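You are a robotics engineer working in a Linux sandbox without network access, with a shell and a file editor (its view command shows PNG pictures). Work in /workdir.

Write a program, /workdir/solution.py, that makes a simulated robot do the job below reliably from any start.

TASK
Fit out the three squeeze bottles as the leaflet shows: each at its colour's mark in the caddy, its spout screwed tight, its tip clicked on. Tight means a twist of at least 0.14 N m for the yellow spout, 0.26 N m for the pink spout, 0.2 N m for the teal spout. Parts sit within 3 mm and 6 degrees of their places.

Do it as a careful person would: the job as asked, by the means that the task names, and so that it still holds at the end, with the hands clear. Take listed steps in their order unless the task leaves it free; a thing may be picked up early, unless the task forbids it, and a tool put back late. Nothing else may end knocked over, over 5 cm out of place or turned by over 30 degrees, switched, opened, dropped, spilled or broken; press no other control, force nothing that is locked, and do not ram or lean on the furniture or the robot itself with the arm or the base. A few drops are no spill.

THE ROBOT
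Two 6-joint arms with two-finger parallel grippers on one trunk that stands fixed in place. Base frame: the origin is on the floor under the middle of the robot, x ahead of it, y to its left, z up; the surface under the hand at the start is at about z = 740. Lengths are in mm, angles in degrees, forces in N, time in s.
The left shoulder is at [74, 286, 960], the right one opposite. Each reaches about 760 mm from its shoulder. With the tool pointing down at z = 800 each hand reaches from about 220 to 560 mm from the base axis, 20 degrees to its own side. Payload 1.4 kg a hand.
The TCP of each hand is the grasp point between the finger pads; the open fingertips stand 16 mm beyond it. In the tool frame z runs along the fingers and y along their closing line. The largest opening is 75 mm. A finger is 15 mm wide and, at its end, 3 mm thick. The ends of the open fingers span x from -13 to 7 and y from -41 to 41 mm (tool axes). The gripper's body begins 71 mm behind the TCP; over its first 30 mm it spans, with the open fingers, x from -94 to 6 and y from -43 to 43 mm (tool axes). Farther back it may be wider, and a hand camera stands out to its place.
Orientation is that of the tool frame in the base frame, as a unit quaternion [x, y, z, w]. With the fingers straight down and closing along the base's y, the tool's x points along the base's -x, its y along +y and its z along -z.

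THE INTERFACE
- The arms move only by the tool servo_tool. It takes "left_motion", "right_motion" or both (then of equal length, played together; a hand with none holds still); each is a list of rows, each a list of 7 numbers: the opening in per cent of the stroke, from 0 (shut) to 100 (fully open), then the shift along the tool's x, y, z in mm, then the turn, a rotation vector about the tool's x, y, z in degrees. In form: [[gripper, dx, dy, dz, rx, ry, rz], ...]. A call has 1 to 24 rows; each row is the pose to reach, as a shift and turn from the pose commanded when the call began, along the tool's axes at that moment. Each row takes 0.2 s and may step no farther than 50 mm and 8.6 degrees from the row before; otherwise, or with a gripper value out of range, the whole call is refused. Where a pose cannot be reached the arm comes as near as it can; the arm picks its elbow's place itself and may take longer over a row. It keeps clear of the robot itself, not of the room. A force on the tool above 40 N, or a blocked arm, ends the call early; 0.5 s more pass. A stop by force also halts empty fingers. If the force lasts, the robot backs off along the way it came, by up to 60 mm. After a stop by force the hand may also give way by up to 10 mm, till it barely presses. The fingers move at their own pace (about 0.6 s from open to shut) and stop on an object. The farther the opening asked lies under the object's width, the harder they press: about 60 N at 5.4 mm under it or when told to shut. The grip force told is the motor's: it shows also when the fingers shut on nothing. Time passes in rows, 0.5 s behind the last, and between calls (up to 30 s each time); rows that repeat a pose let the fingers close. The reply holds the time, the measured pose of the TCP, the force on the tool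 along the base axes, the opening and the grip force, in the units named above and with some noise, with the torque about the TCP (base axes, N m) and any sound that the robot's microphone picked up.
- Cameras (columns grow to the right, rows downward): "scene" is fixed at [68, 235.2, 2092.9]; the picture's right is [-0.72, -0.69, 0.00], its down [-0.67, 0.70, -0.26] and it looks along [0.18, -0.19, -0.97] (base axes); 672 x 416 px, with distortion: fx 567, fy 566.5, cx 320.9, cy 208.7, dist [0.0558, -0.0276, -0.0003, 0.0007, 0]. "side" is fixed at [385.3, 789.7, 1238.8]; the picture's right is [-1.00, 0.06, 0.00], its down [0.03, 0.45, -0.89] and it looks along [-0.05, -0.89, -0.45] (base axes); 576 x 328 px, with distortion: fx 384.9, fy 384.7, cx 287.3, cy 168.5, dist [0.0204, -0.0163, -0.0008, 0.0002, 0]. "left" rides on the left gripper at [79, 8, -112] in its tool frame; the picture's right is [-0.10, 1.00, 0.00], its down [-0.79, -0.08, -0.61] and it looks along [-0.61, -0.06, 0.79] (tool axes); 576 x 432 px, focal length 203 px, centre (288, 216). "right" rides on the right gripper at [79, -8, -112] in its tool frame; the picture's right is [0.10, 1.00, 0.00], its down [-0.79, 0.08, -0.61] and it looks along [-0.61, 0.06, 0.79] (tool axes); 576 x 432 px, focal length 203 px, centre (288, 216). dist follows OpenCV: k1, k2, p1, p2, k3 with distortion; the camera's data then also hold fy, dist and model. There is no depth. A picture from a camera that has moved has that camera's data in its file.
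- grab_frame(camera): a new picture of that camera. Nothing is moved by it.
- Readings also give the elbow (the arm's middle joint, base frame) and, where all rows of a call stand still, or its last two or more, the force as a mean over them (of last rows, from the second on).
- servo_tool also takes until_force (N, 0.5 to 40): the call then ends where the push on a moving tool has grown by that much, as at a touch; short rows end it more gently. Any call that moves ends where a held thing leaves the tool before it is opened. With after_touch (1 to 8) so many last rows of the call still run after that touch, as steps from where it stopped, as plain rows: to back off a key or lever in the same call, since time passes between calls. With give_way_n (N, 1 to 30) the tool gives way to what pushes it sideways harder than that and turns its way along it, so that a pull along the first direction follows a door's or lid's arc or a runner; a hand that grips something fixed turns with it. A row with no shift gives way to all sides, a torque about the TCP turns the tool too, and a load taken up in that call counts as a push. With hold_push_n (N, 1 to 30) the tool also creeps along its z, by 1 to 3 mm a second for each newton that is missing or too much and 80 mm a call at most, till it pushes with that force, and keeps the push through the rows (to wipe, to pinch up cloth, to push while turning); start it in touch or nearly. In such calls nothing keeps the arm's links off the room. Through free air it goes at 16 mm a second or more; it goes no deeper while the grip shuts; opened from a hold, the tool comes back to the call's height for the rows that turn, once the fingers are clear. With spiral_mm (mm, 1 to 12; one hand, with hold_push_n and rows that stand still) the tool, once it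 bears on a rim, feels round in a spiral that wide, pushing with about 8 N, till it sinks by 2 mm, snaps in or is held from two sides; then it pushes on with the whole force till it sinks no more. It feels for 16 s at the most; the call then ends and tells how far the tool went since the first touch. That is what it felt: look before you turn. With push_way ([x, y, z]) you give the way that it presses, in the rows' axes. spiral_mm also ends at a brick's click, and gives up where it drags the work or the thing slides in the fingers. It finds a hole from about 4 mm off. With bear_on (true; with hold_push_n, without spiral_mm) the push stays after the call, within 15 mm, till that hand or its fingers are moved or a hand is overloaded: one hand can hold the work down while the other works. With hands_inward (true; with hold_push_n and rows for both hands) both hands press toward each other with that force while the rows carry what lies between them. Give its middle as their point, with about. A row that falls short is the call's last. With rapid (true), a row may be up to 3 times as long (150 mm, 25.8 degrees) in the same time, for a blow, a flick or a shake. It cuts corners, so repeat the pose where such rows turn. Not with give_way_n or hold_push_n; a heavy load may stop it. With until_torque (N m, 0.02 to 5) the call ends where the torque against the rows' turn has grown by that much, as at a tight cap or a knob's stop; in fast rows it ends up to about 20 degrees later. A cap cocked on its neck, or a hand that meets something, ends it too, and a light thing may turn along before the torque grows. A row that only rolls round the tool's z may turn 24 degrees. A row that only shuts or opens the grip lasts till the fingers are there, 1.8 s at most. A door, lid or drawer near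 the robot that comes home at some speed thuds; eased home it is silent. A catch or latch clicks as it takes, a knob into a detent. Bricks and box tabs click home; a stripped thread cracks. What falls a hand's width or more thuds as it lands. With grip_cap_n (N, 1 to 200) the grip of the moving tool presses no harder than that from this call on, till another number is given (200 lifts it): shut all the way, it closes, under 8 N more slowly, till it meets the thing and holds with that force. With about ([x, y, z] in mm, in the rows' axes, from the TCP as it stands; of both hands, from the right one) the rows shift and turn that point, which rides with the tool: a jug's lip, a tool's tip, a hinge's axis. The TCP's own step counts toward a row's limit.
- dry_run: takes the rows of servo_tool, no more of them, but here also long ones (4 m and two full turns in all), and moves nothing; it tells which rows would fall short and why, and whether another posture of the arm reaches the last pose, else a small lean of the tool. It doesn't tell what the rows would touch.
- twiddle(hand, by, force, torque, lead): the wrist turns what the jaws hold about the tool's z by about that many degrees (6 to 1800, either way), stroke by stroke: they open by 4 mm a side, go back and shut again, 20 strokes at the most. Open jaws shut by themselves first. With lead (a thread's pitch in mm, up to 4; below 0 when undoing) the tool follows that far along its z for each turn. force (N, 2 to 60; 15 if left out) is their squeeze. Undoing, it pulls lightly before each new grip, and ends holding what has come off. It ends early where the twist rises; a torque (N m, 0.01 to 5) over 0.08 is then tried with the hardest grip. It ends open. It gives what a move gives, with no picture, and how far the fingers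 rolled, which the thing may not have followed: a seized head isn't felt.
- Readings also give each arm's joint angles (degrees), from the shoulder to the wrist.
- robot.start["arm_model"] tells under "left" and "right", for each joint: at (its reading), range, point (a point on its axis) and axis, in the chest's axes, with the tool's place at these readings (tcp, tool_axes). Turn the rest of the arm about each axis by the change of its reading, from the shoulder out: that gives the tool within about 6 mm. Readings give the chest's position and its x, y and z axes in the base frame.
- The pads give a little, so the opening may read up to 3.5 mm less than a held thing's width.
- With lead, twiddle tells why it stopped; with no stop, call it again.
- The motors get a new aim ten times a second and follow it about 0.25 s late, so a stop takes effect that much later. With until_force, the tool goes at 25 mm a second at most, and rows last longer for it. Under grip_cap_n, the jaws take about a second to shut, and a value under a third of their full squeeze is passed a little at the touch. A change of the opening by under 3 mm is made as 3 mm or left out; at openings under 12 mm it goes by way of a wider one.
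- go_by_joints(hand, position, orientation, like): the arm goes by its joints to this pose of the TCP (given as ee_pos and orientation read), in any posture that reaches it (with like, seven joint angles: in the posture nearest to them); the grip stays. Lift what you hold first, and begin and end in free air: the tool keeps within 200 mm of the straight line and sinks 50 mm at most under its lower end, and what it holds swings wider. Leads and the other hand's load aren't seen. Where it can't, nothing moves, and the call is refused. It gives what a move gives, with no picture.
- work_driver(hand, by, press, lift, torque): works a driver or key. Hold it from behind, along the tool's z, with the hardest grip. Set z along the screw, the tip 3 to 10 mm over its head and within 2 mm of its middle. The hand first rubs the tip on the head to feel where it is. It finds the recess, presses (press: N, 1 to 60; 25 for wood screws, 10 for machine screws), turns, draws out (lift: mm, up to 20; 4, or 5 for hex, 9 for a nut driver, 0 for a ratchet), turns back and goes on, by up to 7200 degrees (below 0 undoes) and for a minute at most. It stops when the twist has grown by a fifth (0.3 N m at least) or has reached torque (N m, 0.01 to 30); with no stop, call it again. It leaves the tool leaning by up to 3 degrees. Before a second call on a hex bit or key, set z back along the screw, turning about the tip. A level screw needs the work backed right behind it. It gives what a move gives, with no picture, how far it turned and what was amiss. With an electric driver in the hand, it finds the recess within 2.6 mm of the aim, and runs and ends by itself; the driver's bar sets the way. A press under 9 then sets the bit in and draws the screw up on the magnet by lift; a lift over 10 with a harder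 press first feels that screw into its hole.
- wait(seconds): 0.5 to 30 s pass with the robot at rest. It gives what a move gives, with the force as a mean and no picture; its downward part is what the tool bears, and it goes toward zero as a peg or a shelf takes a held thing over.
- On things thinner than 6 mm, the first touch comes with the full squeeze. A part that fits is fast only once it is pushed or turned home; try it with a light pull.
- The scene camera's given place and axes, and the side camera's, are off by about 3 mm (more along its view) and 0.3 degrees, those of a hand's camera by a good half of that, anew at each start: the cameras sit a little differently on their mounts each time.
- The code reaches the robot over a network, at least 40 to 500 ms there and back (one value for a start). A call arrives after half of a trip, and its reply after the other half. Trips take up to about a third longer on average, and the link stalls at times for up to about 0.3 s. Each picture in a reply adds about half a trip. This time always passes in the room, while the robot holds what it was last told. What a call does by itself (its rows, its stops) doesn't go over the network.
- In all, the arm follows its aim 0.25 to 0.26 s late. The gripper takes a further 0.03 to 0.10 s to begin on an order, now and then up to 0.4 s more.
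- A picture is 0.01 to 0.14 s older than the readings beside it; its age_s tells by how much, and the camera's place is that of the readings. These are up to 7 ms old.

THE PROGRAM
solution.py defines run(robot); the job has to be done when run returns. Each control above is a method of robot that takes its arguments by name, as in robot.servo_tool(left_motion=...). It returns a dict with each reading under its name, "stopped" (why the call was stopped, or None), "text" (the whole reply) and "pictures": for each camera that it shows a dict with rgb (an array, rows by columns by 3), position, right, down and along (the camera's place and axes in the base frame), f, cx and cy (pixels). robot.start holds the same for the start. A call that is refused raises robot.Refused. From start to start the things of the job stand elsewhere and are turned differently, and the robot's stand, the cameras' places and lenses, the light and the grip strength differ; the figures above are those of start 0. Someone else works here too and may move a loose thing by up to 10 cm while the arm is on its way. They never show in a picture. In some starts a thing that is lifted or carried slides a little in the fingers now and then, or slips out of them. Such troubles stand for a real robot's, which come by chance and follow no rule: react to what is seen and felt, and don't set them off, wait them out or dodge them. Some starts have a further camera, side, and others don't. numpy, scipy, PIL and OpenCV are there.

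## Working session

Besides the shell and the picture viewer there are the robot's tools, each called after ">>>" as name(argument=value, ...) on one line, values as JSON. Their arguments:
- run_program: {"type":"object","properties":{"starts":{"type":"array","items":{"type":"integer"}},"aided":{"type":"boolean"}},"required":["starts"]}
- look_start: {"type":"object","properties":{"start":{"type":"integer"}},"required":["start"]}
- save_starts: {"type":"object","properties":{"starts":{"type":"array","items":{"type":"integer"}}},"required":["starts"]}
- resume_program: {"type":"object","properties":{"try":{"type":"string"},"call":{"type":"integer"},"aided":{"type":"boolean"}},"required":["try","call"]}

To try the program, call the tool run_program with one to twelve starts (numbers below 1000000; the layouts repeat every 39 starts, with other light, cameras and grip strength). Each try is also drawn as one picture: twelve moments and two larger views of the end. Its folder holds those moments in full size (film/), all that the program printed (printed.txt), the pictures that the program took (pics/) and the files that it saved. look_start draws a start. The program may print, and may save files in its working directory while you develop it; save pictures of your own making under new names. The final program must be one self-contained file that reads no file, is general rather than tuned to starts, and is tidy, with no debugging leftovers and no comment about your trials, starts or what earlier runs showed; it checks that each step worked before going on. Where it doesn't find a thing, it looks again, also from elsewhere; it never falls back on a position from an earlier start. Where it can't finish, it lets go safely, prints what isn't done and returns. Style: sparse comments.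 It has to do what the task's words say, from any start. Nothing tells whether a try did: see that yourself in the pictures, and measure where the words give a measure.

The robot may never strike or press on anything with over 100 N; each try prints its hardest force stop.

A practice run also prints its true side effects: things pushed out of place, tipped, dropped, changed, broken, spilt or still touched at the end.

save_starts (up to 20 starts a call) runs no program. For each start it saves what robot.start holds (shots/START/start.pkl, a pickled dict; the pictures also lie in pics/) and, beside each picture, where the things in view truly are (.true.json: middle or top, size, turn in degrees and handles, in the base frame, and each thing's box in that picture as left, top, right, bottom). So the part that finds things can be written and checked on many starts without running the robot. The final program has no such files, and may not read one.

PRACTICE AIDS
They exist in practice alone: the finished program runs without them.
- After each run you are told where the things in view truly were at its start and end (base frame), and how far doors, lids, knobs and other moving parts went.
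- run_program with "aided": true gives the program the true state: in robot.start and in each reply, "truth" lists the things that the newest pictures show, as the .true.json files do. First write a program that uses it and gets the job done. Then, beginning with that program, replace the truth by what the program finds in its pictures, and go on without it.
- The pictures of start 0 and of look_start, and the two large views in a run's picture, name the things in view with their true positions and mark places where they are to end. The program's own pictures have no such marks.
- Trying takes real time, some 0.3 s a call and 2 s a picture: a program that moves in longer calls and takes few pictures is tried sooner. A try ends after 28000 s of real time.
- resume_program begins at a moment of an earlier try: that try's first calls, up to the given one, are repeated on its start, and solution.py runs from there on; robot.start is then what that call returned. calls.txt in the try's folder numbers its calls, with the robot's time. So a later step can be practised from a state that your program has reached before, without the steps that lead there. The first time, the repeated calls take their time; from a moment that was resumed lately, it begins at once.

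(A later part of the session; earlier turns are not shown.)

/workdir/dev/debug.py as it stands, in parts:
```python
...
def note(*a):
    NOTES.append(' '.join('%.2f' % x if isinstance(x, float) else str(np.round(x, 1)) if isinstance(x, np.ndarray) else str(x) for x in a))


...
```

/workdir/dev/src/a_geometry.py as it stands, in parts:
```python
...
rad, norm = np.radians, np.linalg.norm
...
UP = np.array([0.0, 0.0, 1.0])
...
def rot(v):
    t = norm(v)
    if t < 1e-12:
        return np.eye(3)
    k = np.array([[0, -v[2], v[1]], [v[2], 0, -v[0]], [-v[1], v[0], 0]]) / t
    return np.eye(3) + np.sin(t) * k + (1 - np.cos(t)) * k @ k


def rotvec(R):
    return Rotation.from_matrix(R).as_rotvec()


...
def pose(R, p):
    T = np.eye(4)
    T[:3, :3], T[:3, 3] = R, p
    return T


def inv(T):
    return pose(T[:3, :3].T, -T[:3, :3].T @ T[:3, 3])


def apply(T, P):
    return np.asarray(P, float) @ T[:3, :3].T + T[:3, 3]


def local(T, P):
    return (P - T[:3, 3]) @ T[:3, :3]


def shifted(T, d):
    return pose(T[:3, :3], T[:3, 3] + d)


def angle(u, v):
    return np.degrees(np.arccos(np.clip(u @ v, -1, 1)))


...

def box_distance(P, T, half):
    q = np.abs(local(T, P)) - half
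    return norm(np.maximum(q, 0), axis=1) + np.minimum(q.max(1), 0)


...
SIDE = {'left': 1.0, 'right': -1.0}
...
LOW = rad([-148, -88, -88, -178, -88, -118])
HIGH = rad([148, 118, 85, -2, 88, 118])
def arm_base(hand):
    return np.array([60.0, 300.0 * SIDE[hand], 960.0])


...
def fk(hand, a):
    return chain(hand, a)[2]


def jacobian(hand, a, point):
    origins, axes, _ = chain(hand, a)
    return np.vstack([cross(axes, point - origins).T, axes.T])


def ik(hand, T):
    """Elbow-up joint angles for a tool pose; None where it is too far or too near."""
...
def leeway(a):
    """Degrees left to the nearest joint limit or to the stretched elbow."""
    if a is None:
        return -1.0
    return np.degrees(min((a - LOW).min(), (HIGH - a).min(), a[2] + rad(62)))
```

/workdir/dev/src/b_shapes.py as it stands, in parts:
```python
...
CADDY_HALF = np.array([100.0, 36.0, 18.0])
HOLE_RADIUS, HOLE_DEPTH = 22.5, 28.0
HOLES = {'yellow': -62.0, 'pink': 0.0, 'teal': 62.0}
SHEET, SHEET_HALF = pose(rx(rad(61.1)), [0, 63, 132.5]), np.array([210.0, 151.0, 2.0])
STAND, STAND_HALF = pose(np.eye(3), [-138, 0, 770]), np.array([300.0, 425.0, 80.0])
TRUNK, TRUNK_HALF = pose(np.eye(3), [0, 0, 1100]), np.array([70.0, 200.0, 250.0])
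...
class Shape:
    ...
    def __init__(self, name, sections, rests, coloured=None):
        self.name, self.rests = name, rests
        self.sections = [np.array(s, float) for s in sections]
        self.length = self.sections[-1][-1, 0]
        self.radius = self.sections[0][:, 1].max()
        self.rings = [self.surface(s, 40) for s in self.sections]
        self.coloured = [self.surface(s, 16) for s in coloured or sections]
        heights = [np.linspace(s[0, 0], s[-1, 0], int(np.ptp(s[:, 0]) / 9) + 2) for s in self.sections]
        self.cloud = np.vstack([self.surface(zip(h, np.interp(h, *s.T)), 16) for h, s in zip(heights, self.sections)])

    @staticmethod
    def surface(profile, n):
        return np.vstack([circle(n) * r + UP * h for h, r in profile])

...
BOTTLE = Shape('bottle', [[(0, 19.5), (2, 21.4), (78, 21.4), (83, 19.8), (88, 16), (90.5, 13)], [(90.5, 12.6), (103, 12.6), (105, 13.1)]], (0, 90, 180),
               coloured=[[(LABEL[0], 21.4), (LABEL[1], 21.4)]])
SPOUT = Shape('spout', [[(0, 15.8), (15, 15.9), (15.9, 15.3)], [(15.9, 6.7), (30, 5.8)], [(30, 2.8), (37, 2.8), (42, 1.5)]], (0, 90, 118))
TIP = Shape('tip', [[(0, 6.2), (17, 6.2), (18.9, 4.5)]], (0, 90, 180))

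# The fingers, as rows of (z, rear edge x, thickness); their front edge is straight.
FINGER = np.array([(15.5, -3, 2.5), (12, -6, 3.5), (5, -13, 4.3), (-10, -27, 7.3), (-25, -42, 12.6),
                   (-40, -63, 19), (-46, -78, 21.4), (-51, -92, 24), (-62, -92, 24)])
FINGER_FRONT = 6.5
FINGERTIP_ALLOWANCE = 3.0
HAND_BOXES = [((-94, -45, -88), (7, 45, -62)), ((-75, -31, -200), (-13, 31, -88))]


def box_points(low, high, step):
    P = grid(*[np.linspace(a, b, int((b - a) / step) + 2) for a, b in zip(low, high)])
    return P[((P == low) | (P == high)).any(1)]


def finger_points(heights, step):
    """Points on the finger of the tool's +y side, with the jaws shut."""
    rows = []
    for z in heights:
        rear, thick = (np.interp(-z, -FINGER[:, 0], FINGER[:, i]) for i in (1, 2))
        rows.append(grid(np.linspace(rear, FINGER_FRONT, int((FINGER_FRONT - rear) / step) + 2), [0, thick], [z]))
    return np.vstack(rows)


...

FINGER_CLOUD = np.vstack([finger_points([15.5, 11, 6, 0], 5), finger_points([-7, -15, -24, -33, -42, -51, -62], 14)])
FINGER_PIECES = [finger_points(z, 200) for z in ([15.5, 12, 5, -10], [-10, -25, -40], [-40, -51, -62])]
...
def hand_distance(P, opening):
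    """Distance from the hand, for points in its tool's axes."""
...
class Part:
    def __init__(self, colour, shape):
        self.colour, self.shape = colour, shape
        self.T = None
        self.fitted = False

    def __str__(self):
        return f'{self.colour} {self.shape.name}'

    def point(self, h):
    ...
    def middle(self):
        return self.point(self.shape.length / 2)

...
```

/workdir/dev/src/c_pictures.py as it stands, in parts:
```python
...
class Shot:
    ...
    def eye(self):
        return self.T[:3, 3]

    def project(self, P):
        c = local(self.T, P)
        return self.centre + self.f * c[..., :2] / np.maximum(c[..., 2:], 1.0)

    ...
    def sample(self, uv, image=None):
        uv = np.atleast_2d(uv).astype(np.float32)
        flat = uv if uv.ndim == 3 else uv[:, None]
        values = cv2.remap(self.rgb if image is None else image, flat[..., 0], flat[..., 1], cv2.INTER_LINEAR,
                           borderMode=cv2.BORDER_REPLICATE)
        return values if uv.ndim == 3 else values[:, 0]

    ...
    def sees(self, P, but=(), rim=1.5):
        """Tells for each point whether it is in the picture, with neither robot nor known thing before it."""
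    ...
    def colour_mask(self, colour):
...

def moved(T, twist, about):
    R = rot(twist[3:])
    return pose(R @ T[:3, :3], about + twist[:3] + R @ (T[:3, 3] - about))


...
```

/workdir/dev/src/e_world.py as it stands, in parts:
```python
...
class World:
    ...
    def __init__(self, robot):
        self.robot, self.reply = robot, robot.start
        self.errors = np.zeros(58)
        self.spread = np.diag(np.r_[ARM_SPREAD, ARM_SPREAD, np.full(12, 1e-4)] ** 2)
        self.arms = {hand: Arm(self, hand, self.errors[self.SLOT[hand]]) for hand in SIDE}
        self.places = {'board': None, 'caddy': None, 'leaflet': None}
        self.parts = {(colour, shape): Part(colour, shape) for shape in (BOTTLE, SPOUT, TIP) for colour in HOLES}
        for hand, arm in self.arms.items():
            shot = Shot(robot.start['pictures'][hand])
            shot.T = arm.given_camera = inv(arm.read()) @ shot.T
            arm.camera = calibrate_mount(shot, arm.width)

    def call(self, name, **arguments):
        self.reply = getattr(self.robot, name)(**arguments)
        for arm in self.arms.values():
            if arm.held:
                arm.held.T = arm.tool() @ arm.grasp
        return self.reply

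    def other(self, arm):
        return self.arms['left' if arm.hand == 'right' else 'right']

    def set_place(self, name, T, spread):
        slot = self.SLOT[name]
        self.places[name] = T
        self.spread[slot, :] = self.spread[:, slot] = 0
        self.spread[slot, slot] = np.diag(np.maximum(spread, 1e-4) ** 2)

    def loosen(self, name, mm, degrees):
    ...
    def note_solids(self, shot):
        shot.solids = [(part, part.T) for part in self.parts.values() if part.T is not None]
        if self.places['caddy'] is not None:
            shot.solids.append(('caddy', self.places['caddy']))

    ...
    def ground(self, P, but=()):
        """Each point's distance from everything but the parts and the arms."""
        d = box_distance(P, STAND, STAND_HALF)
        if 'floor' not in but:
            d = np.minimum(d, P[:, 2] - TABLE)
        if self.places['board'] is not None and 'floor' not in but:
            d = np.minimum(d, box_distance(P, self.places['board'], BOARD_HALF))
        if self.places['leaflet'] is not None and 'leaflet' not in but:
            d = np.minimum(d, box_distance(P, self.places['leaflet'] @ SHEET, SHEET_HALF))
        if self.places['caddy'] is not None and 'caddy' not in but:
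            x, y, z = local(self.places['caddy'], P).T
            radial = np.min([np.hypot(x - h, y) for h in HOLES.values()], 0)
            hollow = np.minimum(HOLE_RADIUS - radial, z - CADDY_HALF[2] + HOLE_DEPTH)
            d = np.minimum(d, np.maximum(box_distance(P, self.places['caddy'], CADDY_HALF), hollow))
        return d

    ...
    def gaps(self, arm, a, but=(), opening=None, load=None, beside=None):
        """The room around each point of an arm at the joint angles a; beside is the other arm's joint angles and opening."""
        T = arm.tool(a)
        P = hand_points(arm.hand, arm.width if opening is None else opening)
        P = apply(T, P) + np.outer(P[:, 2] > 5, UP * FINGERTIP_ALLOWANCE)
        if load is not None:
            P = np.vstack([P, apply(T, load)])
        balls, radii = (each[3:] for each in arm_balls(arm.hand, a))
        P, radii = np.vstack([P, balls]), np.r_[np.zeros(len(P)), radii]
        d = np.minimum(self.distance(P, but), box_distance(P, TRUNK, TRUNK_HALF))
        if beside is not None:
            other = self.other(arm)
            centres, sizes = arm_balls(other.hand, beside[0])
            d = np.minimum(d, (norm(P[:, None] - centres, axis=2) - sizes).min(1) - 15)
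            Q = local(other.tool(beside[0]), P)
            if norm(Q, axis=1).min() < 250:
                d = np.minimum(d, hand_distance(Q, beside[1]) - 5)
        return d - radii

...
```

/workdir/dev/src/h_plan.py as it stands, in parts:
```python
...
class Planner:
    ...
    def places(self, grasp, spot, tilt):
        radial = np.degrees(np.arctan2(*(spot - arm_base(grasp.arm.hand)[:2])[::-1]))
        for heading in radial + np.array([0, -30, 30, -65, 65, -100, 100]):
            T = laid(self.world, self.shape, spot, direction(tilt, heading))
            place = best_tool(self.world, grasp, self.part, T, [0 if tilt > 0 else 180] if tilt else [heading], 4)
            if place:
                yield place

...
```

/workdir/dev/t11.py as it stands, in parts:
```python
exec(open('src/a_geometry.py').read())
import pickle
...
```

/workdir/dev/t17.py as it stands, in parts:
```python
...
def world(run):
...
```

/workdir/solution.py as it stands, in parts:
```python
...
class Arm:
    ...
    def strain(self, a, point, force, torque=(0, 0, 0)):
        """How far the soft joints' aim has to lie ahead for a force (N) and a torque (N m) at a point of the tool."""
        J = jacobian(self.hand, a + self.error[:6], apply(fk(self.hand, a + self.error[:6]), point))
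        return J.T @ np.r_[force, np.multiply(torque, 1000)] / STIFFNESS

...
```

```bash
cd /workdir/dev; cp -r src src_old1
python - <<'EOF'
import re
s=open('src/b_shapes.py').read()
s=s.replace("HOLES = {'yellow': -62.0, 'pink': 0.0, 'teal': 62.0}\n","HOLES = {'pink': 0.0, 'yellow': -62.0, 'teal': 62.0}\nTWIST = {'pink': 0.26, 'yellow': 0.14, 'teal': 0.2}\n")
s=s.replace('''        self.cloud = np.vstack([self.surface(zip(h, np.interp(h, *s.T)), 16) for h, s in zip(heights, self.sections)])
''','''        self.cloud = np.vstack([self.surface(zip(h, np.interp(h, *s.T)), 16) for h, s in zip(heights, self.sections)])
        low, high = self.coloured[0][[0, -1], 2]
        self.skin = self.surface([(low + share * (high - low), self.radius) for share in (0.2, 0.4, 0.6, 0.8)], 24)
''')
s=s.replace('''# The fingers, as rows''','''

class Caddy:
    """The caddy's shape about its middle."""

    name = 'caddy'
    cloud = box_points(-CADDY_HALF, CADDY_HALF, 16)

    @staticmethod
    def distance(P):
        radial = np.min([np.hypot(P[:, 0] - x, P[:, 1]) for x in HOLES.values()], 0)
        hollow = np.minimum(HOLE_RADIUS - radial, P[:, 2] - CADDY_HALF[2] + HOLE_DEPTH)
        return np.maximum(box_distance(P, np.eye(4), CADDY_HALF), hollow)


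# The fingers, as rows''').replace("(0, 90, 180))\n\n\n\nclass","(0, 90, 180))\n\n\nclass")
bp=s[s.index("def box_points"):s.index("def finger_points")]
s=s.replace(bp,"")
s=s.replace("FINGERTIP_ALLOWANCE = 3.0\n","PAD = ((-7.5, 0, 0), (7.5, 3, 16))\nFINGERTIP_ALLOWANCE = 3.5\n")
s=s.replace("FINGER_CLOUD = np.vstack([finger_points([15.5, 11, 6, 0], 5), finger_points([-7, -15, -24, -33, -42, -51, -62], 14)])",
"FINGER_CLOUD = np.vstack([box_points(*PAD, 6), finger_points([5, 0], 7), finger_points([-7, -15, -24, -33, -42, -51, -62], 14)])")
s=s.replace('''        self.T = None
        self.fitted = False

    def __str__(self):
        return f'{self.colour} {self.shape.name}'
''','''        self.T = self.on_caddy = None
        self.ends_known = shape is not TIP
        self.done = False

    def __str__(self):
        return f'{self.colour} {self.shape.name}'.strip()

    def forget(self):
        self.__init__(self.colour, self.shape)
''')
open('src/b_shapes.py','w').write(s)
s=open('src/a_geometry.py').read()
s=s.replace("def box_distance(",bp+"def box_distance(")
s=s.replace('''def angle(u, v):''','''def lifted(T, mm):
    return shifted(T, UP * mm)


def backed(T, mm):
    return shifted(T, -mm * T[:3, 2])


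def bearing(v):
    return np.degrees(np.arctan2(v[1], v[0]))


def angle(u, v):''')
open('src/a_geometry.py','w').write(s)
EOF
cat > src/d_arm.py <<'EOF'


# ---------------------------------------------------------------- moving an arm

FRICTION = rad([0.35, 1.2, 0.9, 0.7, 0.55, 0.55])
STICK_SLIP = rad([0.12, 0.5, 0.35, 0.15, 0.13, 0.13])
BACKLASH = rad(0.13)
STIFFNESS = np.array([80.0, 80, 80, 10, 10, 10]) * 1000
# Spread of an arm's errors: joint offsets, base shift and tilt, tool shift and turn, and the joints' passing play.
ARM_SPREAD = np.r_[rad([2.0] * 6), [6.0] * 3, rad([0.3] * 2), [1.5] * 3, rad([0.6] * 3), rad([0.16] * 6)]
PAD_MIDDLE = np.array([0.0, 0.0, 9.0])


class Trouble(Exception):
    """A step went wrong; the scene has to be looked at again."""


def between(A, B, step, turn=7.0):
    """Poses on the straight way from A to B."""
    shift, spin = B[:3, 3] - A[:3, 3], rotvec(B[:3, :3] @ A[:3, :3].T)
    n = int(max(norm(shift) / step, np.degrees(norm(spin)) / turn)) + 1
    return [pose(rot(spin * s) @ A[:3, :3], A[:3, 3] + shift * s) for s in np.arange(1, n + 1) / n]


class Arm:
    def __init__(self, world, hand, error):
        self.world, self.hand, self.error = world, hand, error
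        self.aim = self.read()
        self.opening = 75.0
        self.held = self.grasp = None
        self.lag = {1: FRICTION.copy(), -1: -FRICTION}
        self.last_way = np.zeros(6)
        self.seen_at = self.joints
        self.camera = self.given_camera = None

    def reading(self, name):
        return np.array(self.world.reply[f'{self.hand}_{name}'], float)

    def read(self):
        return pose(Rotation.from_quat(self.reading('orientation')).as_matrix(), self.reading('ee_pos'))

    @property
    def joints(self):
        a = ik(self.hand, self.read())
        if a is None:
            q, s = self.reading('joint angles'), SIDE[self.hand]
            a = rad([-s * q[0], q[1], q[3] - 90, q[4] - 90, s * (q[5] - 90), s * q[6]])
        return a - BACKLASH * self.last_way

    @property
    def width(self):
        return float(self.reading('gripper_width'))

    def tool(self, a=None, error=None):
        """The tool's true pose."""
        e = self.error if error is None else error
        T = fk(self.hand, (self.joints if a is None else a) + e[:6] + e[17:])
        return moved(T, np.r_[e[6:11], 0], arm_base(self.hand)) @ pose(rot(e[14:17]), e[11:14])

    def solve(self, T):
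        """The joint angles that bring the tool truly to T, or None."""
        e, base = self.error, arm_base(self.hand)
        a = ik(self.hand, inv(moved(np.eye(4), np.r_[e[6:11], 0], base)) @ T @ inv(pose(rot(e[14:17]), e[11:14])))
        return None if a is None else a - e[:6] - e[17:]

    def levers(self, a, point):
        """How a point of the tool shifts and turns with each joint."""
        a = a + self.error[:6]
        return jacobian(self.hand, a, apply(fk(self.hand, a), point))

    def send(self, aims, **options):
        """Plays poses as rows; tells whether all of them ran."""
        if self.aim is None:
            self.regain()
        dense = []
        for T in aims:
            dense += between(dense[-1] if dense else self.aim, T, 48, 8.4)
        while dense:
            part, dense = dense[:24], dense[24:]
            steps = [inv(self.aim) @ T for T in part]
            rows = [[self.opening / 0.75, *D[:3, 3].tolist(), *np.degrees(rotvec(D[:3, :3])).tolist()] for D in steps]
            reply = self.world.call('servo_tool', **{self.hand + '_motion': rows}, **options)
            self.aim = part[-1]
            if reply['stopped'] or any('out of reach' in key for key in reply):
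                note('STOPPED', reply['stopped'], [v for key, v in reply.items() if 'out of reach' in key])
                self.aim = None
                return False
        return True

    def regain(self):
        """After a stop the commanded pose is unknown: gives it anew."""
        T = self.read()
        self.world.call('go_by_joints', hand=self.hand, position=T[:3, 3].tolist(),
                        orientation=Rotation.from_matrix(T[:3, :3]).as_quat().tolist())
        self.aim = T

    def follow(self, path, rest=3, learn=True, press=0.0):
        """Moves through joint angles, each joint led by as much as its friction holds it back.

        The soft joints are led on farther so as to press down by so many newtons (one value, or one a row)."""
        if self.aim is None:
            self.regain()
        start = self.joints
        turned, way, aims = start.copy(), np.zeros(6), []
        idle = start + BACKLASH * self.last_way + (self.lag[1] + self.lag[-1]) / 2
        for a, force in zip(path, np.broadcast_to(press, len(path))):
            moving = np.abs(a - turned) > rad(0.12)
            way[moving], turned[moving] = np.sign(a - turned)[moving], a[moving]
            led = np.where(way == 0, idle, turned + np.where(way > 0, self.lag[1], self.lag[-1]) + BACKLASH * way)
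            if force:
                led = led - force * self.levers(a, PAD_MIDDLE)[2] / STIFFNESS
            aims.append(fk(self.hand, np.clip(led, LOW, HIGH)))
        if not self.send(aims + aims[-1:] * rest):
            raise Trouble(f'the {self.hand} arm was stopped')
        stirred = np.abs(self.joints - start) > rad(0.1)
        self.last_way = np.where(stirred & (way != 0), way, self.last_way)
        if learn and rest > 1 and not (self.held and self.held.shape is Caddy):
            short = turned - self.joints
            for s in (1, -1):
                change = np.where(stirred, 0.35 * short, s * rad(0.15)) * (way == s)
                self.lag[s] = s * np.clip(s * (self.lag[s] + change), 0.1 * FRICTION, 2.5 * FRICTION)

    def line(self, T, step=20.0, **options):
        path = [self.solve(W) for W in between(self.tool(), T, step)]
        if min(map(leeway, path)) < 0:
            raise Trouble('a straight move is out of reach')
        self.follow(path, **options)

    def bear(self, *forces):
        """Stays where it is and presses down by these forces in turn."""
        self.follow([self.joints] * len(forces), rest=2, learn=False, press=forces)

    def route(self, start, goal, room):
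        """Joint angles by which the arm, with what it holds, gets from start to goal clear of everything."""
        other = self.world.other(self)
        given = dict(but=(self.held, other.held), opening=max(self.width, 0 if self.held else self.opening),
                     beside=(other.joints, other.width), load=self.held and apply(self.grasp, self.held.shape.cloud))
        ends = [(a, self.world.gaps(self, a, **given) - 1) for a in (start, goal)]
        ends = [(a, np.minimum(gaps, max(gaps.min(), 0) + room / 3)) for a, gaps in ends]

        def free(a, b):
            for q in np.linspace(a, b, int(np.degrees(np.abs(b - a).max()) / 2) + 2)[1:]:
                need = np.min([gaps + np.degrees(np.abs(q - end).max()) * room / 30 for end, gaps in ends], 0)
                if (self.world.gaps(self, q, **given) < np.minimum(need, room)).any():
                    return False
            return True

        def raised(a):
            T = self.tool(a)
            above = [self.solve(W) for W in (lifted(T, 40), backed(T, 50), lifted(T, 90), lifted(T, 150))]
            folded = [a + rad([0, -t, t / 2, t / 2, 0, 0]) for t in (12, 25, 45)] + [a - rad([0, t, 0, 0, 0, 0]) for t in (12, 25)]
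            return [a] + [q for q in above + folded if leeway(q) > 1 and free(a, q)]

        if free(start, goal):
            return [goal]
        pairs = sorted(itertools.product(raised(start), raised(goal)),
                       key=lambda p: norm(p[0] - start) + norm(p[1] - goal))
        for a, b in pairs:
            if free(a, b):
                return [a, b, goal]
        for a, b in pairs[::4]:
            for t in (0, -25):
                via = np.r_[(a[0] + b[0]) / 2, rad([t, -t - 10, -10, 0]), (a[5] + b[5]) / 2]
                if free(a, via) and free(via, b):
                    return [a, via, b, goal]
        return None

    def travel(self, goal, rest=3):
        stops = self.route(self.joints, goal, 18) or self.route(self.joints, goal, 7)
        if stops is None:
            raise Trouble(f'no free way for the {self.hand} arm')
        path = [self.joints]
        for b in stops:
            a = path[-1]
            ends = np.array([fk(self.hand, q)[:3, 3] for q in np.linspace(a, b, 6)])
            n = max(norm(np.diff(ends, axis=0), axis=1).sum() / (22 if self.held else 30), np.degrees(norm(b - a)) / 6)
            if n > 0.01:
                s = np.linspace(0, 1, int(n) + 3)[1:]
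                path += [a + (b - a) * share for share in (s + s * s * (3 - 2 * s)) / 2]
        self.follow(path[1:] or path, rest)

    def park(self):
        goal = rad([40 * SIDE[self.hand], 0, 0, -10, 0, 0])
        if np.abs(self.joints - goal).max() > rad(5):
            self.travel(goal, rest=1)

    def settle(self, T, within, point=PAD_MIDDLE, way=UP, along=1.0, tries=5):
        """Works a point of the tool toward its place at the pose T; gives the miss that is left.

        A miss along the given way counts only by the share along, and a turn about the upright hardly at all."""
        W = np.diag([1.0, 1, 1, 20, 20, 8])
        W[:3, :3] -= (1 - along) * np.outer(way, way)
        for left in range(tries, -1, -1):
            now, a = self.tool(), self.joints
            miss = W @ np.r_[apply(T, point) - apply(now, point), rotvec(T[:3, :3] @ now[:3, :3].T)]
            if not left or max(norm(miss[:3]), norm(miss[3:]) - 0.2) < within:
                break
            J, options = W @ self.levers(a, point), []
            for chosen in list(itertools.product((0, 1), repeat=6))[1:]:
                step = np.linalg.solve((J * chosen).T @ (J * chosen) + 20 * np.eye(6), (J * chosen).T @ miss)
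                if (np.abs(step) > rad(0.12)).sum() == sum(chosen):
                    options.append((norm(J @ step - miss) ** 2 + norm(J * STICK_SLIP * chosen) ** 2, step))
            if not options:
                break
            step = min(options, key=lambda o: o[0])[1]
            self.follow([a + step * share for share in ((0.5, 1) if np.abs(step).max() > rad(0.8) else (1,))], rest=2)
        return norm(miss[:3])

    def grip(self, opening, **options):
        if self.aim is None:
            self.regain()
        self.opening = opening
        self.send([self.aim] * 2, **options)
        return self.width
EOF
python - <<'EOF'
s=open('src/e_world.py').read()
s=s.replace('''        self.parts = {(colour, shape): Part(colour, shape) for shape in (BOTTLE, SPOUT, TIP) for colour in HOLES}
''','''        self.parts = {(colour, shape): Part(colour, shape) for shape in (BOTTLE, SPOUT, TIP) for colour in HOLES}
        self.reserved = np.zeros((0, 3))
        self.holder = None
''')
s=s.replace('''        self.reply = getattr(self.robot, name)(**arguments)
        for arm in self.arms.values():
            if arm.held:
                arm.held.T = arm.tool() @ arm.grasp
        return self.reply
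''','''        try:
            self.reply = getattr(self.robot, name)(**arguments)
        except self.robot.Refused as refusal:
            raise Trouble(f'{name} was refused: {refusal}')
        self.update_parts()
        return self.reply

    def update_parts(self):
        for part in self.parts.values():
            if part.on_caddy is not None:
                part.T = self.places['caddy'] @ part.on_caddy
        for arm in self.arms.values():
            if arm.held:
                arm.held.T = arm.tool() @ arm.grasp
''')
s=s.replace('''        if arm.held:
            arm.held.T = arm.tool() @ arm.grasp
        self.note_solids(shot)
        return shot

    def look''','''        self.update_parts()
        self.note_solids(shot)
        return shot

    def look''')
s=s.replace('''            x, y, z = local(self.places['caddy'], P).T
            radial = np.min([np.hypot(x - h, y) for h in HOLES.values()], 0)
            hollow = np.minimum(HOLE_RADIUS - radial, z - CADDY_HALF[2] + HOLE_DEPTH)
            d = np.minimum(d, np.maximum(box_distance(P, self.places['caddy'], CADDY_HALF), hollow))
''','''            d = np.minimum(d, Caddy.distance(local(self.places['caddy'], P)))
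''')
s=s.replace("P = apply(T, P) + np.outer(P[:, 2] > 5, UP * FINGERTIP_ALLOWANCE)","P = apply(T, P) + np.outer(P[:, 2] > 8, UP * FINGERTIP_ALLOWANCE)")
s=s.replace("(norm(P[:, None] - centres, axis=2) - sizes).min(1) - 15)","(norm(P[:, None] - centres, axis=2) - sizes).min(1) - 8)").replace("hand_distance(Q, beside[1]) - 5)","hand_distance(Q, beside[1]) - 2)")
open('src/e_world.py','w').write(s)
s=open('src/c_pictures.py').read()
s=s.replace('''def moved(T, twist, about):''','''def showing(shot, part, T):
    """The share of a part's near side that is in view, and how much of that has its colour."""
    P, normal = apply(T, part.shape.skin), (part.shape.skin * [1, 1, 0]) @ T[:3, :3].T / part.shape.radius
    P = P[((shot.eye - P) * normal).sum(1) > 0.3 * norm(shot.eye - P, axis=1)]
    seen = shot.sees(P, but=(part,)) if len(P) > 8 else []
    if not np.any(seen):
        return 0.0, 0.0
    return seen.mean(), shot.sample(shot.project(P[seen]), shot.colour_mask(part.colour)).mean()


def moved(T, twist, about):''')
open('src/c_pictures.py','w').write(s)
EOF
```

```text
(no output)
```

```bash
cd /workdir; ls; ls dev dev/src 2>/dev/null; wc -l dev/src/*.py
```

```text
dev
k0.py
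mont.py
pics
runs
shots
solution.py
start0
tab.py
v1.png
v2.png
v3.png
dev:
build.py
cal.pkl
debug.py
e1.py
e2.py
e3.py
e_common.py
kin.py
lv.py
pm.py
replay.py
src
src_old1
t0.py
t1.py
t10.py
t11.py
t12.py
t13.py
t14.py
t15.py
t16.py
t17.py
t18.py
t19.py
t2.py
t20.py
t21.py
t22.py
t23.py
t24.py
t25.py
t26.py
t27.py
t28.py
t3.py
t4.py
t5.py
t6.py
t7.py
t8.py
t9.py
v0.py
x1.py
x2.py
x3.py
x_base.py

dev/src:
a_geometry.py
b_shapes.py
c_pictures.py
d_arm.py
e_world.py
f_parts.py
g_survey.py
h_plan.py
i_handle.py
  186 dev/src/a_geometry.py
  144 dev/src/b_shapes.py
  243 dev/src/c_pictures.py
  214 dev/src/d_arm.py
  306 dev/src/e_world.py
  155 dev/src/f_parts.py
   43 dev/src/g_survey.py
  206 dev/src/h_plan.py
   95 dev/src/i_handle.py
 1592 total
```

```bash
cd /workdir/dev/src; cat a_geometry.py b_shapes.py
```

```text
"""Fits out three squeeze bottles: bottles into the caddy, spouts screwed on, tips clicked on."""
import itertools

import cv2
import numpy as np
from scipy.spatial.transform import Rotation

rad, norm = np.radians, np.linalg.norm

# ---------------------------------------------------------------- geometry

UP = np.array([0.0, 0.0, 1.0])
DOWN = np.diag([-1.0, 1.0, -1.0])


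def unit(v):
    return v / norm(v)


def cross(a, b):
    return a[..., [1, 2, 0]] * b[..., [2, 0, 1]] - a[..., [2, 0, 1]] * b[..., [1, 2, 0]]


def rot(v):
    t = norm(v)
    if t < 1e-12:
        return np.eye(3)
    k = np.array([[0, -v[2], v[1]], [v[2], 0, -v[0]], [-v[1], v[0], 0]]) / t
    return np.eye(3) + np.sin(t) * k + (1 - np.cos(t)) * k @ k


def rotvec(R):
    return Rotation.from_matrix(R).as_rotvec()


def rx(a):
    c, s = np.cos(a), np.sin(a)
    return np.array([[1, 0, 0], [0, c, -s], [0, s, c]])


def ry(a):
    c, s = np.cos(a), np.sin(a)
    return np.array([[c, 0, s], [0, 1, 0], [-s, 0, c]])


def rz(a):
    c, s = np.cos(a), np.sin(a)
    return np.array([[c, -s, 0], [s, c, 0], [0, 0, 1]])


def pose(R, p):
    T = np.eye(4)
    T[:3, :3], T[:3, 3] = R, p
    return T


def inv(T):
    return pose(T[:3, :3].T, -T[:3, :3].T @ T[:3, 3])


def apply(T, P):
    return np.asarray(P, float) @ T[:3, :3].T + T[:3, 3]


def local(T, P):
    return (P - T[:3, 3]) @ T[:3, :3]


def shifted(T, d):
    return pose(T[:3, :3], T[:3, 3] + d)


def lifted(T, mm):
    return shifted(T, UP * mm)


def backed(T, mm):
    return shifted(T, -mm * T[:3, 2])


def bearing(v):
    return np.degrees(np.arctan2(v[1], v[0]))


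def angle(u, v):
    return np.degrees(np.arccos(np.clip(u @ v, -1, 1)))


def direction(tilt, heading):
    return rz(rad(heading)) @ ry(rad(tilt)) @ UP


def frame(axis):
    """Axes with z along axis and y level."""
    return rz(np.arctan2(axis[1], axis[0])) @ ry(np.arccos(np.clip(axis[2], -1, 1)))


def attitude(heading, lean=0.0):
    """Tool axes: the camera stands behind the heading and sinks with a positive lean."""
    return rz(rad(heading)) @ ry(-rad(lean)) @ DOWN


def circle(n):
    t = np.arange(n) * 2 * np.pi / n
    return np.c_[np.cos(t), np.sin(t), np.zeros(n)]


def rectangle(a, b, z=0.0):
    return np.array([[a, -b, z], [a, b, z], [-a, b, z], [-a, -b, z]], float)


def grid(*axes):
    return np.stack(np.meshgrid(*axes, indexing='ij'), -1).reshape(-1, len(axes)).astype(float)


def box_points(low, high, step):
    P = grid(*[np.linspace(a, b, int((b - a) / step) + 2) for a, b in zip(low, high)])
    return P[((P == low) | (P == high)).any(1)]


def box_distance(P, T, half):
    q = np.abs(local(T, P)) - half
    return norm(np.maximum(q, 0), axis=1) + np.minimum(q.max(1), 0)


# ---------------------------------------------------------------- arm kinematics

SIDE = {'left': 1.0, 'right': -1.0}
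UPPER_ARM, FOREARM, WRIST_DROP = 264.0, np.array([245.0, 0.0, 60.0]), 74.0
TCP_FROM_KNUCKLE = np.array([44.0, 0.0, 166.3])
LOW = rad([-148, -88, -88, -178, -88, -118])
HIGH = rad([148, 118, 85, -2, 88, 118])


def arm_base(hand):
    return np.array([60.0, 300.0 * SIDE[hand], 960.0])


def chain(hand, a):
    """A point on each joint's axis, those axes and the tool's pose, for the joint angles a."""
    R1 = rz(a[0])
    R4 = R1 @ ry(a[1] + a[2] + a[3])
    R5 = R4 @ rx(a[4])
    R = R5 @ rz(a[5]) @ DOWN
    base = arm_base(hand)
    shoulder = base + 20 * R1[:, 0]
    elbow = shoulder + UPPER_ARM * (R1 @ ry(a[1]))[:, 2]
    wrist = elbow + R1 @ ry(a[1] + a[2]) @ FOREARM
    knuckle = wrist - WRIST_DROP * R4[:, 2]
    return (np.array([base, shoulder, elbow, wrist, knuckle, knuckle]),
            np.array([UP, R1[:, 1], R1[:, 1], R1[:, 1], R4[:, 0], R5[:, 2]]),
            pose(R, knuckle + R @ TCP_FROM_KNUCKLE))


def fk(hand, a):
    return chain(hand, a)[2]


def jacobian(hand, a, point):
    origins, axes, _ = chain(hand, a)
    return np.vstack([cross(axes, point - origins).T, axes.T])


def ik(hand, T):
    """Elbow-up joint angles for a tool pose; None where it is too far or too near."""
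    w = T[:3, 3] - T[:3, :3] @ TCP_FROM_KNUCKLE - arm_base(hand)
    yaw = np.arctan2(w[1], w[0])
    M = rz(-yaw) @ T[:3, :3] @ DOWN
    pitch = np.arctan2(M[0, 2], M[2, 2])
    r = np.hypot(w[0], w[1]) - 20 + WRIST_DROP * np.sin(pitch)
    z = w[2] + WRIST_DROP * np.cos(pitch)
    d, fore = np.hypot(r, z), norm(FOREARM)
    if not 60 < d < UPPER_ARM + fore - 0.5:
        return None
    upper = np.arctan2(r, z) - np.arccos((UPPER_ARM ** 2 + d * d - fore ** 2) / (2 * UPPER_ARM * d))
    lower = np.arctan2(FOREARM[2], FOREARM[0]) - np.arctan2(z - UPPER_ARM * np.cos(upper), r - UPPER_ARM * np.sin(upper))
    return np.array([yaw, upper, lower - upper, pitch - lower,
                     np.arcsin(np.clip(-M[1, 2], -1, 1)), np.arctan2(M[1, 0], M[1, 1])])


def leeway(a):
    """Degrees left to the nearest joint limit or to the stretched elbow."""
    if a is None:
        return -1.0
    return np.degrees(min((a - LOW).min(), (HIGH - a).min(), a[2] + rad(62)))



# ---------------------------------------------------------------- shapes of the things

TABLE, BOARD_TOP = 740.0, 749.0
BOARD_HALF = np.array([280.0, 100.0, 4.5])
CADDY_HALF = np.array([100.0, 36.0, 18.0])
HOLE_RADIUS, HOLE_DEPTH = 22.5, 28.0
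HOLES = {'pink': 0.0, 'yellow': -62.0, 'teal': 62.0}
TWIST = {'pink': 0.26, 'yellow': 0.14, 'teal': 0.2}
SHEET, SHEET_HALF = pose(rx(rad(61.1)), [0, 63, 132.5]), np.array([210.0, 151.0, 2.0])
STAND, STAND_HALF = pose(np.eye(3), [-138, 0, 770]), np.array([300.0, 425.0, 80.0])
TRUNK, TRUNK_HALF = pose(np.eye(3), [0, 0, 1100]), np.array([70.0, 200.0, 250.0])
LABEL = (40.3, 69.8)


class Shape:
    """A solid of revolution, as convex sections of (height, radius), with the tilts at which it can rest."""

    def __init__(self, name, sections, rests, coloured=None):
        self.name, self.rests = name, rests
        self.sections = [np.array(s, float) for s in sections]
        self.length = self.sections[-1][-1, 0]
        self.radius = self.sections[0][:, 1].max()
        self.rings = [self.surface(s, 40) for s in self.sections]
        self.coloured = [self.surface(s, 16) for s in coloured or sections]
        heights = [np.linspace(s[0, 0], s[-1, 0], int(np.ptp(s[:, 0]) / 9) + 2) for s in self.sections]
        self.cloud = np.vstack([self.surface(zip(h, np.interp(h, *s.T)), 16) for h, s in zip(heights, self.sections)])
        low, high = self.coloured[0][[0, -1], 2]
        self.skin = self.surface([(low + share * (high - low), self.radius) for share in (0.2, 0.4, 0.6, 0.8)], 24)

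    @staticmethod
    def surface(profile, n):
        return np.vstack([circle(n) * r + UP * h for h, r in profile])

    def radius_at(self, h):
        return max(np.interp(h, *s.T, left=0, right=0) for s in self.sections)

    def distance(self, P):
        r, h = np.hypot(P[:, 0], P[:, 1]), P[:, 2]
        pairs = [(r - np.interp(h, *s.T), np.maximum(s[0, 0] - h, h - s[-1, 0])) for s in self.sections]
        return np.min([np.hypot(np.maximum(a, 0), np.maximum(b, 0)) + np.minimum(np.maximum(a, b), 0)
                       for a, b in pairs], 0)


BOTTLE = Shape('bottle', [[(0, 19.5), (2, 21.4), (78, 21.4), (83, 19.8), (88, 16), (90.5, 13)], [(90.5, 12.6), (103, 12.6), (105, 13.1)]], (0, 90, 180),
               coloured=[[(LABEL[0], 21.4), (LABEL[1], 21.4)]])
SPOUT = Shape('spout', [[(0, 15.8), (15, 15.9), (15.9, 15.3)], [(15.9, 6.7), (30, 5.8)], [(30, 2.8), (37, 2.8), (42, 1.5)]], (0, 90, 118))
TIP = Shape('tip', [[(0, 6.2), (17, 6.2), (18.9, 4.5)]], (0, 90, 180))


class Caddy:
    """The caddy's shape about its middle."""

    name = 'caddy'
    cloud = box_points(-CADDY_HALF, CADDY_HALF, 16)

    @staticmethod
    def distance(P):
        radial = np.min([np.hypot(P[:, 0] - x, P[:, 1]) for x in HOLES.values()], 0)
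        hollow = np.minimum(HOLE_RADIUS - radial, P[:, 2] - CADDY_HALF[2] + HOLE_DEPTH)
        return np.maximum(box_distance(P, np.eye(4), CADDY_HALF), hollow)


# The fingers, as rows of (z, rear edge x, thickness); their front edge is straight.
FINGER = np.array([(15.5, -3, 2.5), (12, -6, 3.5), (5, -13, 4.3), (-10, -27, 7.3), (-25, -42, 12.6),
                   (-40, -63, 19), (-46, -78, 21.4), (-51, -92, 24), (-62, -92, 24)])
FINGER_FRONT = 6.5
PAD = ((-7.5, 0, 0), (7.5, 3, 16))
FINGERTIP_ALLOWANCE = 3.5
HAND_BOXES = [((-94, -45, -88), (7, 45, -62)), ((-75, -31, -200), (-13, 31, -88))]


def finger_points(heights, step):
    """Points on the finger of the tool's +y side, with the jaws shut."""
    rows = []
    for z in heights:
        rear, thick = (np.interp(-z, -FINGER[:, 0], FINGER[:, i]) for i in (1, 2))
        rows.append(grid(np.linspace(rear, FINGER_FRONT, int((FINGER_FRONT - rear) / step) + 2), [0, thick], [z]))
    return np.vstack(rows)


def both_fingers(P, opening):
    P = P + [0, opening / 2, 0]
    return [P, P * [1, -1, 1]]


FINGER_CLOUD = np.vstack([box_points(*PAD, 6), finger_points([5, 0], 7), finger_points([-7, -15, -24, -33, -42, -51, -62], 14)])
FINGER_PIECES = [finger_points(z, 200) for z in ([15.5, 12, 5, -10], [-10, -25, -40], [-40, -51, -62])]
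HAND_CLOUD = {hand: np.vstack([box_points(*b, 22) for b in HAND_BOXES]
                              + [box_points((72, 8 * s - 13, -136), (98, 8 * s + 13, -109), 14),
                                 box_points((-13, 8 * s - 12, -140), (72, 8 * s + 12, -118), 25)])
              for hand, s in SIDE.items()}


def hand_points(hand, opening):
    return np.vstack(both_fingers(FINGER_CLOUD, opening) + [HAND_CLOUD[hand]])


def hand_distance(P, opening):
    """Distance from the hand, for points in its tool's axes."""
    half = opening / 2
    boxes = HAND_BOXES + [((-13, -21, -140), (98, 21, -109))]
    boxes += [((rear, half, z), (FINGER_FRONT, half + thick, top))
              for top, (z, rear, thick) in zip(FINGER[:-1, 0], FINGER[1:])]
    Q = np.c_[P[:, 0], np.abs(P[:, 1]), P[:, 2]]
    return np.min([box_distance(Q, pose(np.eye(3), np.add(a, b) / 2), np.subtract(b, a) / 2) for a, b in boxes], 0)


def arm_balls(hand, a):
    """Centres and radii of balls that cover the arm's links."""
    (_, shoulder, elbow, wrist, knuckle, _), axes, _ = chain(hand, a)
    outward = wrist + 60 * axes[4] + (knuckle - wrist)
    centres = np.vstack([np.linspace(shoulder, elbow, 5), np.linspace(elbow, wrist, 6)[1:], knuckle, outward])
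    return centres, np.r_[[48.0] * 6, [42.0] * 4, 40.0, 42.0]


class Part:
    def __init__(self, colour, shape):
        self.colour, self.shape = colour, shape
        self.T = self.on_caddy = None
        self.ends_known = shape is not TIP
        self.done = False

    def __str__(self):
        return f'{self.colour} {self.shape.name}'.strip()

    def forget(self):
        self.__init__(self.colour, self.shape)

    def point(self, h):
        return self.T[:3, 3] + h * self.T[:3, 2]

    @property
    def middle(self):
        return self.point(self.shape.length / 2)

    @property
    def axis(self):
        return self.T[:3, 2]

    @property
    def tilt(self):
        return angle(self.axis, UP)
```

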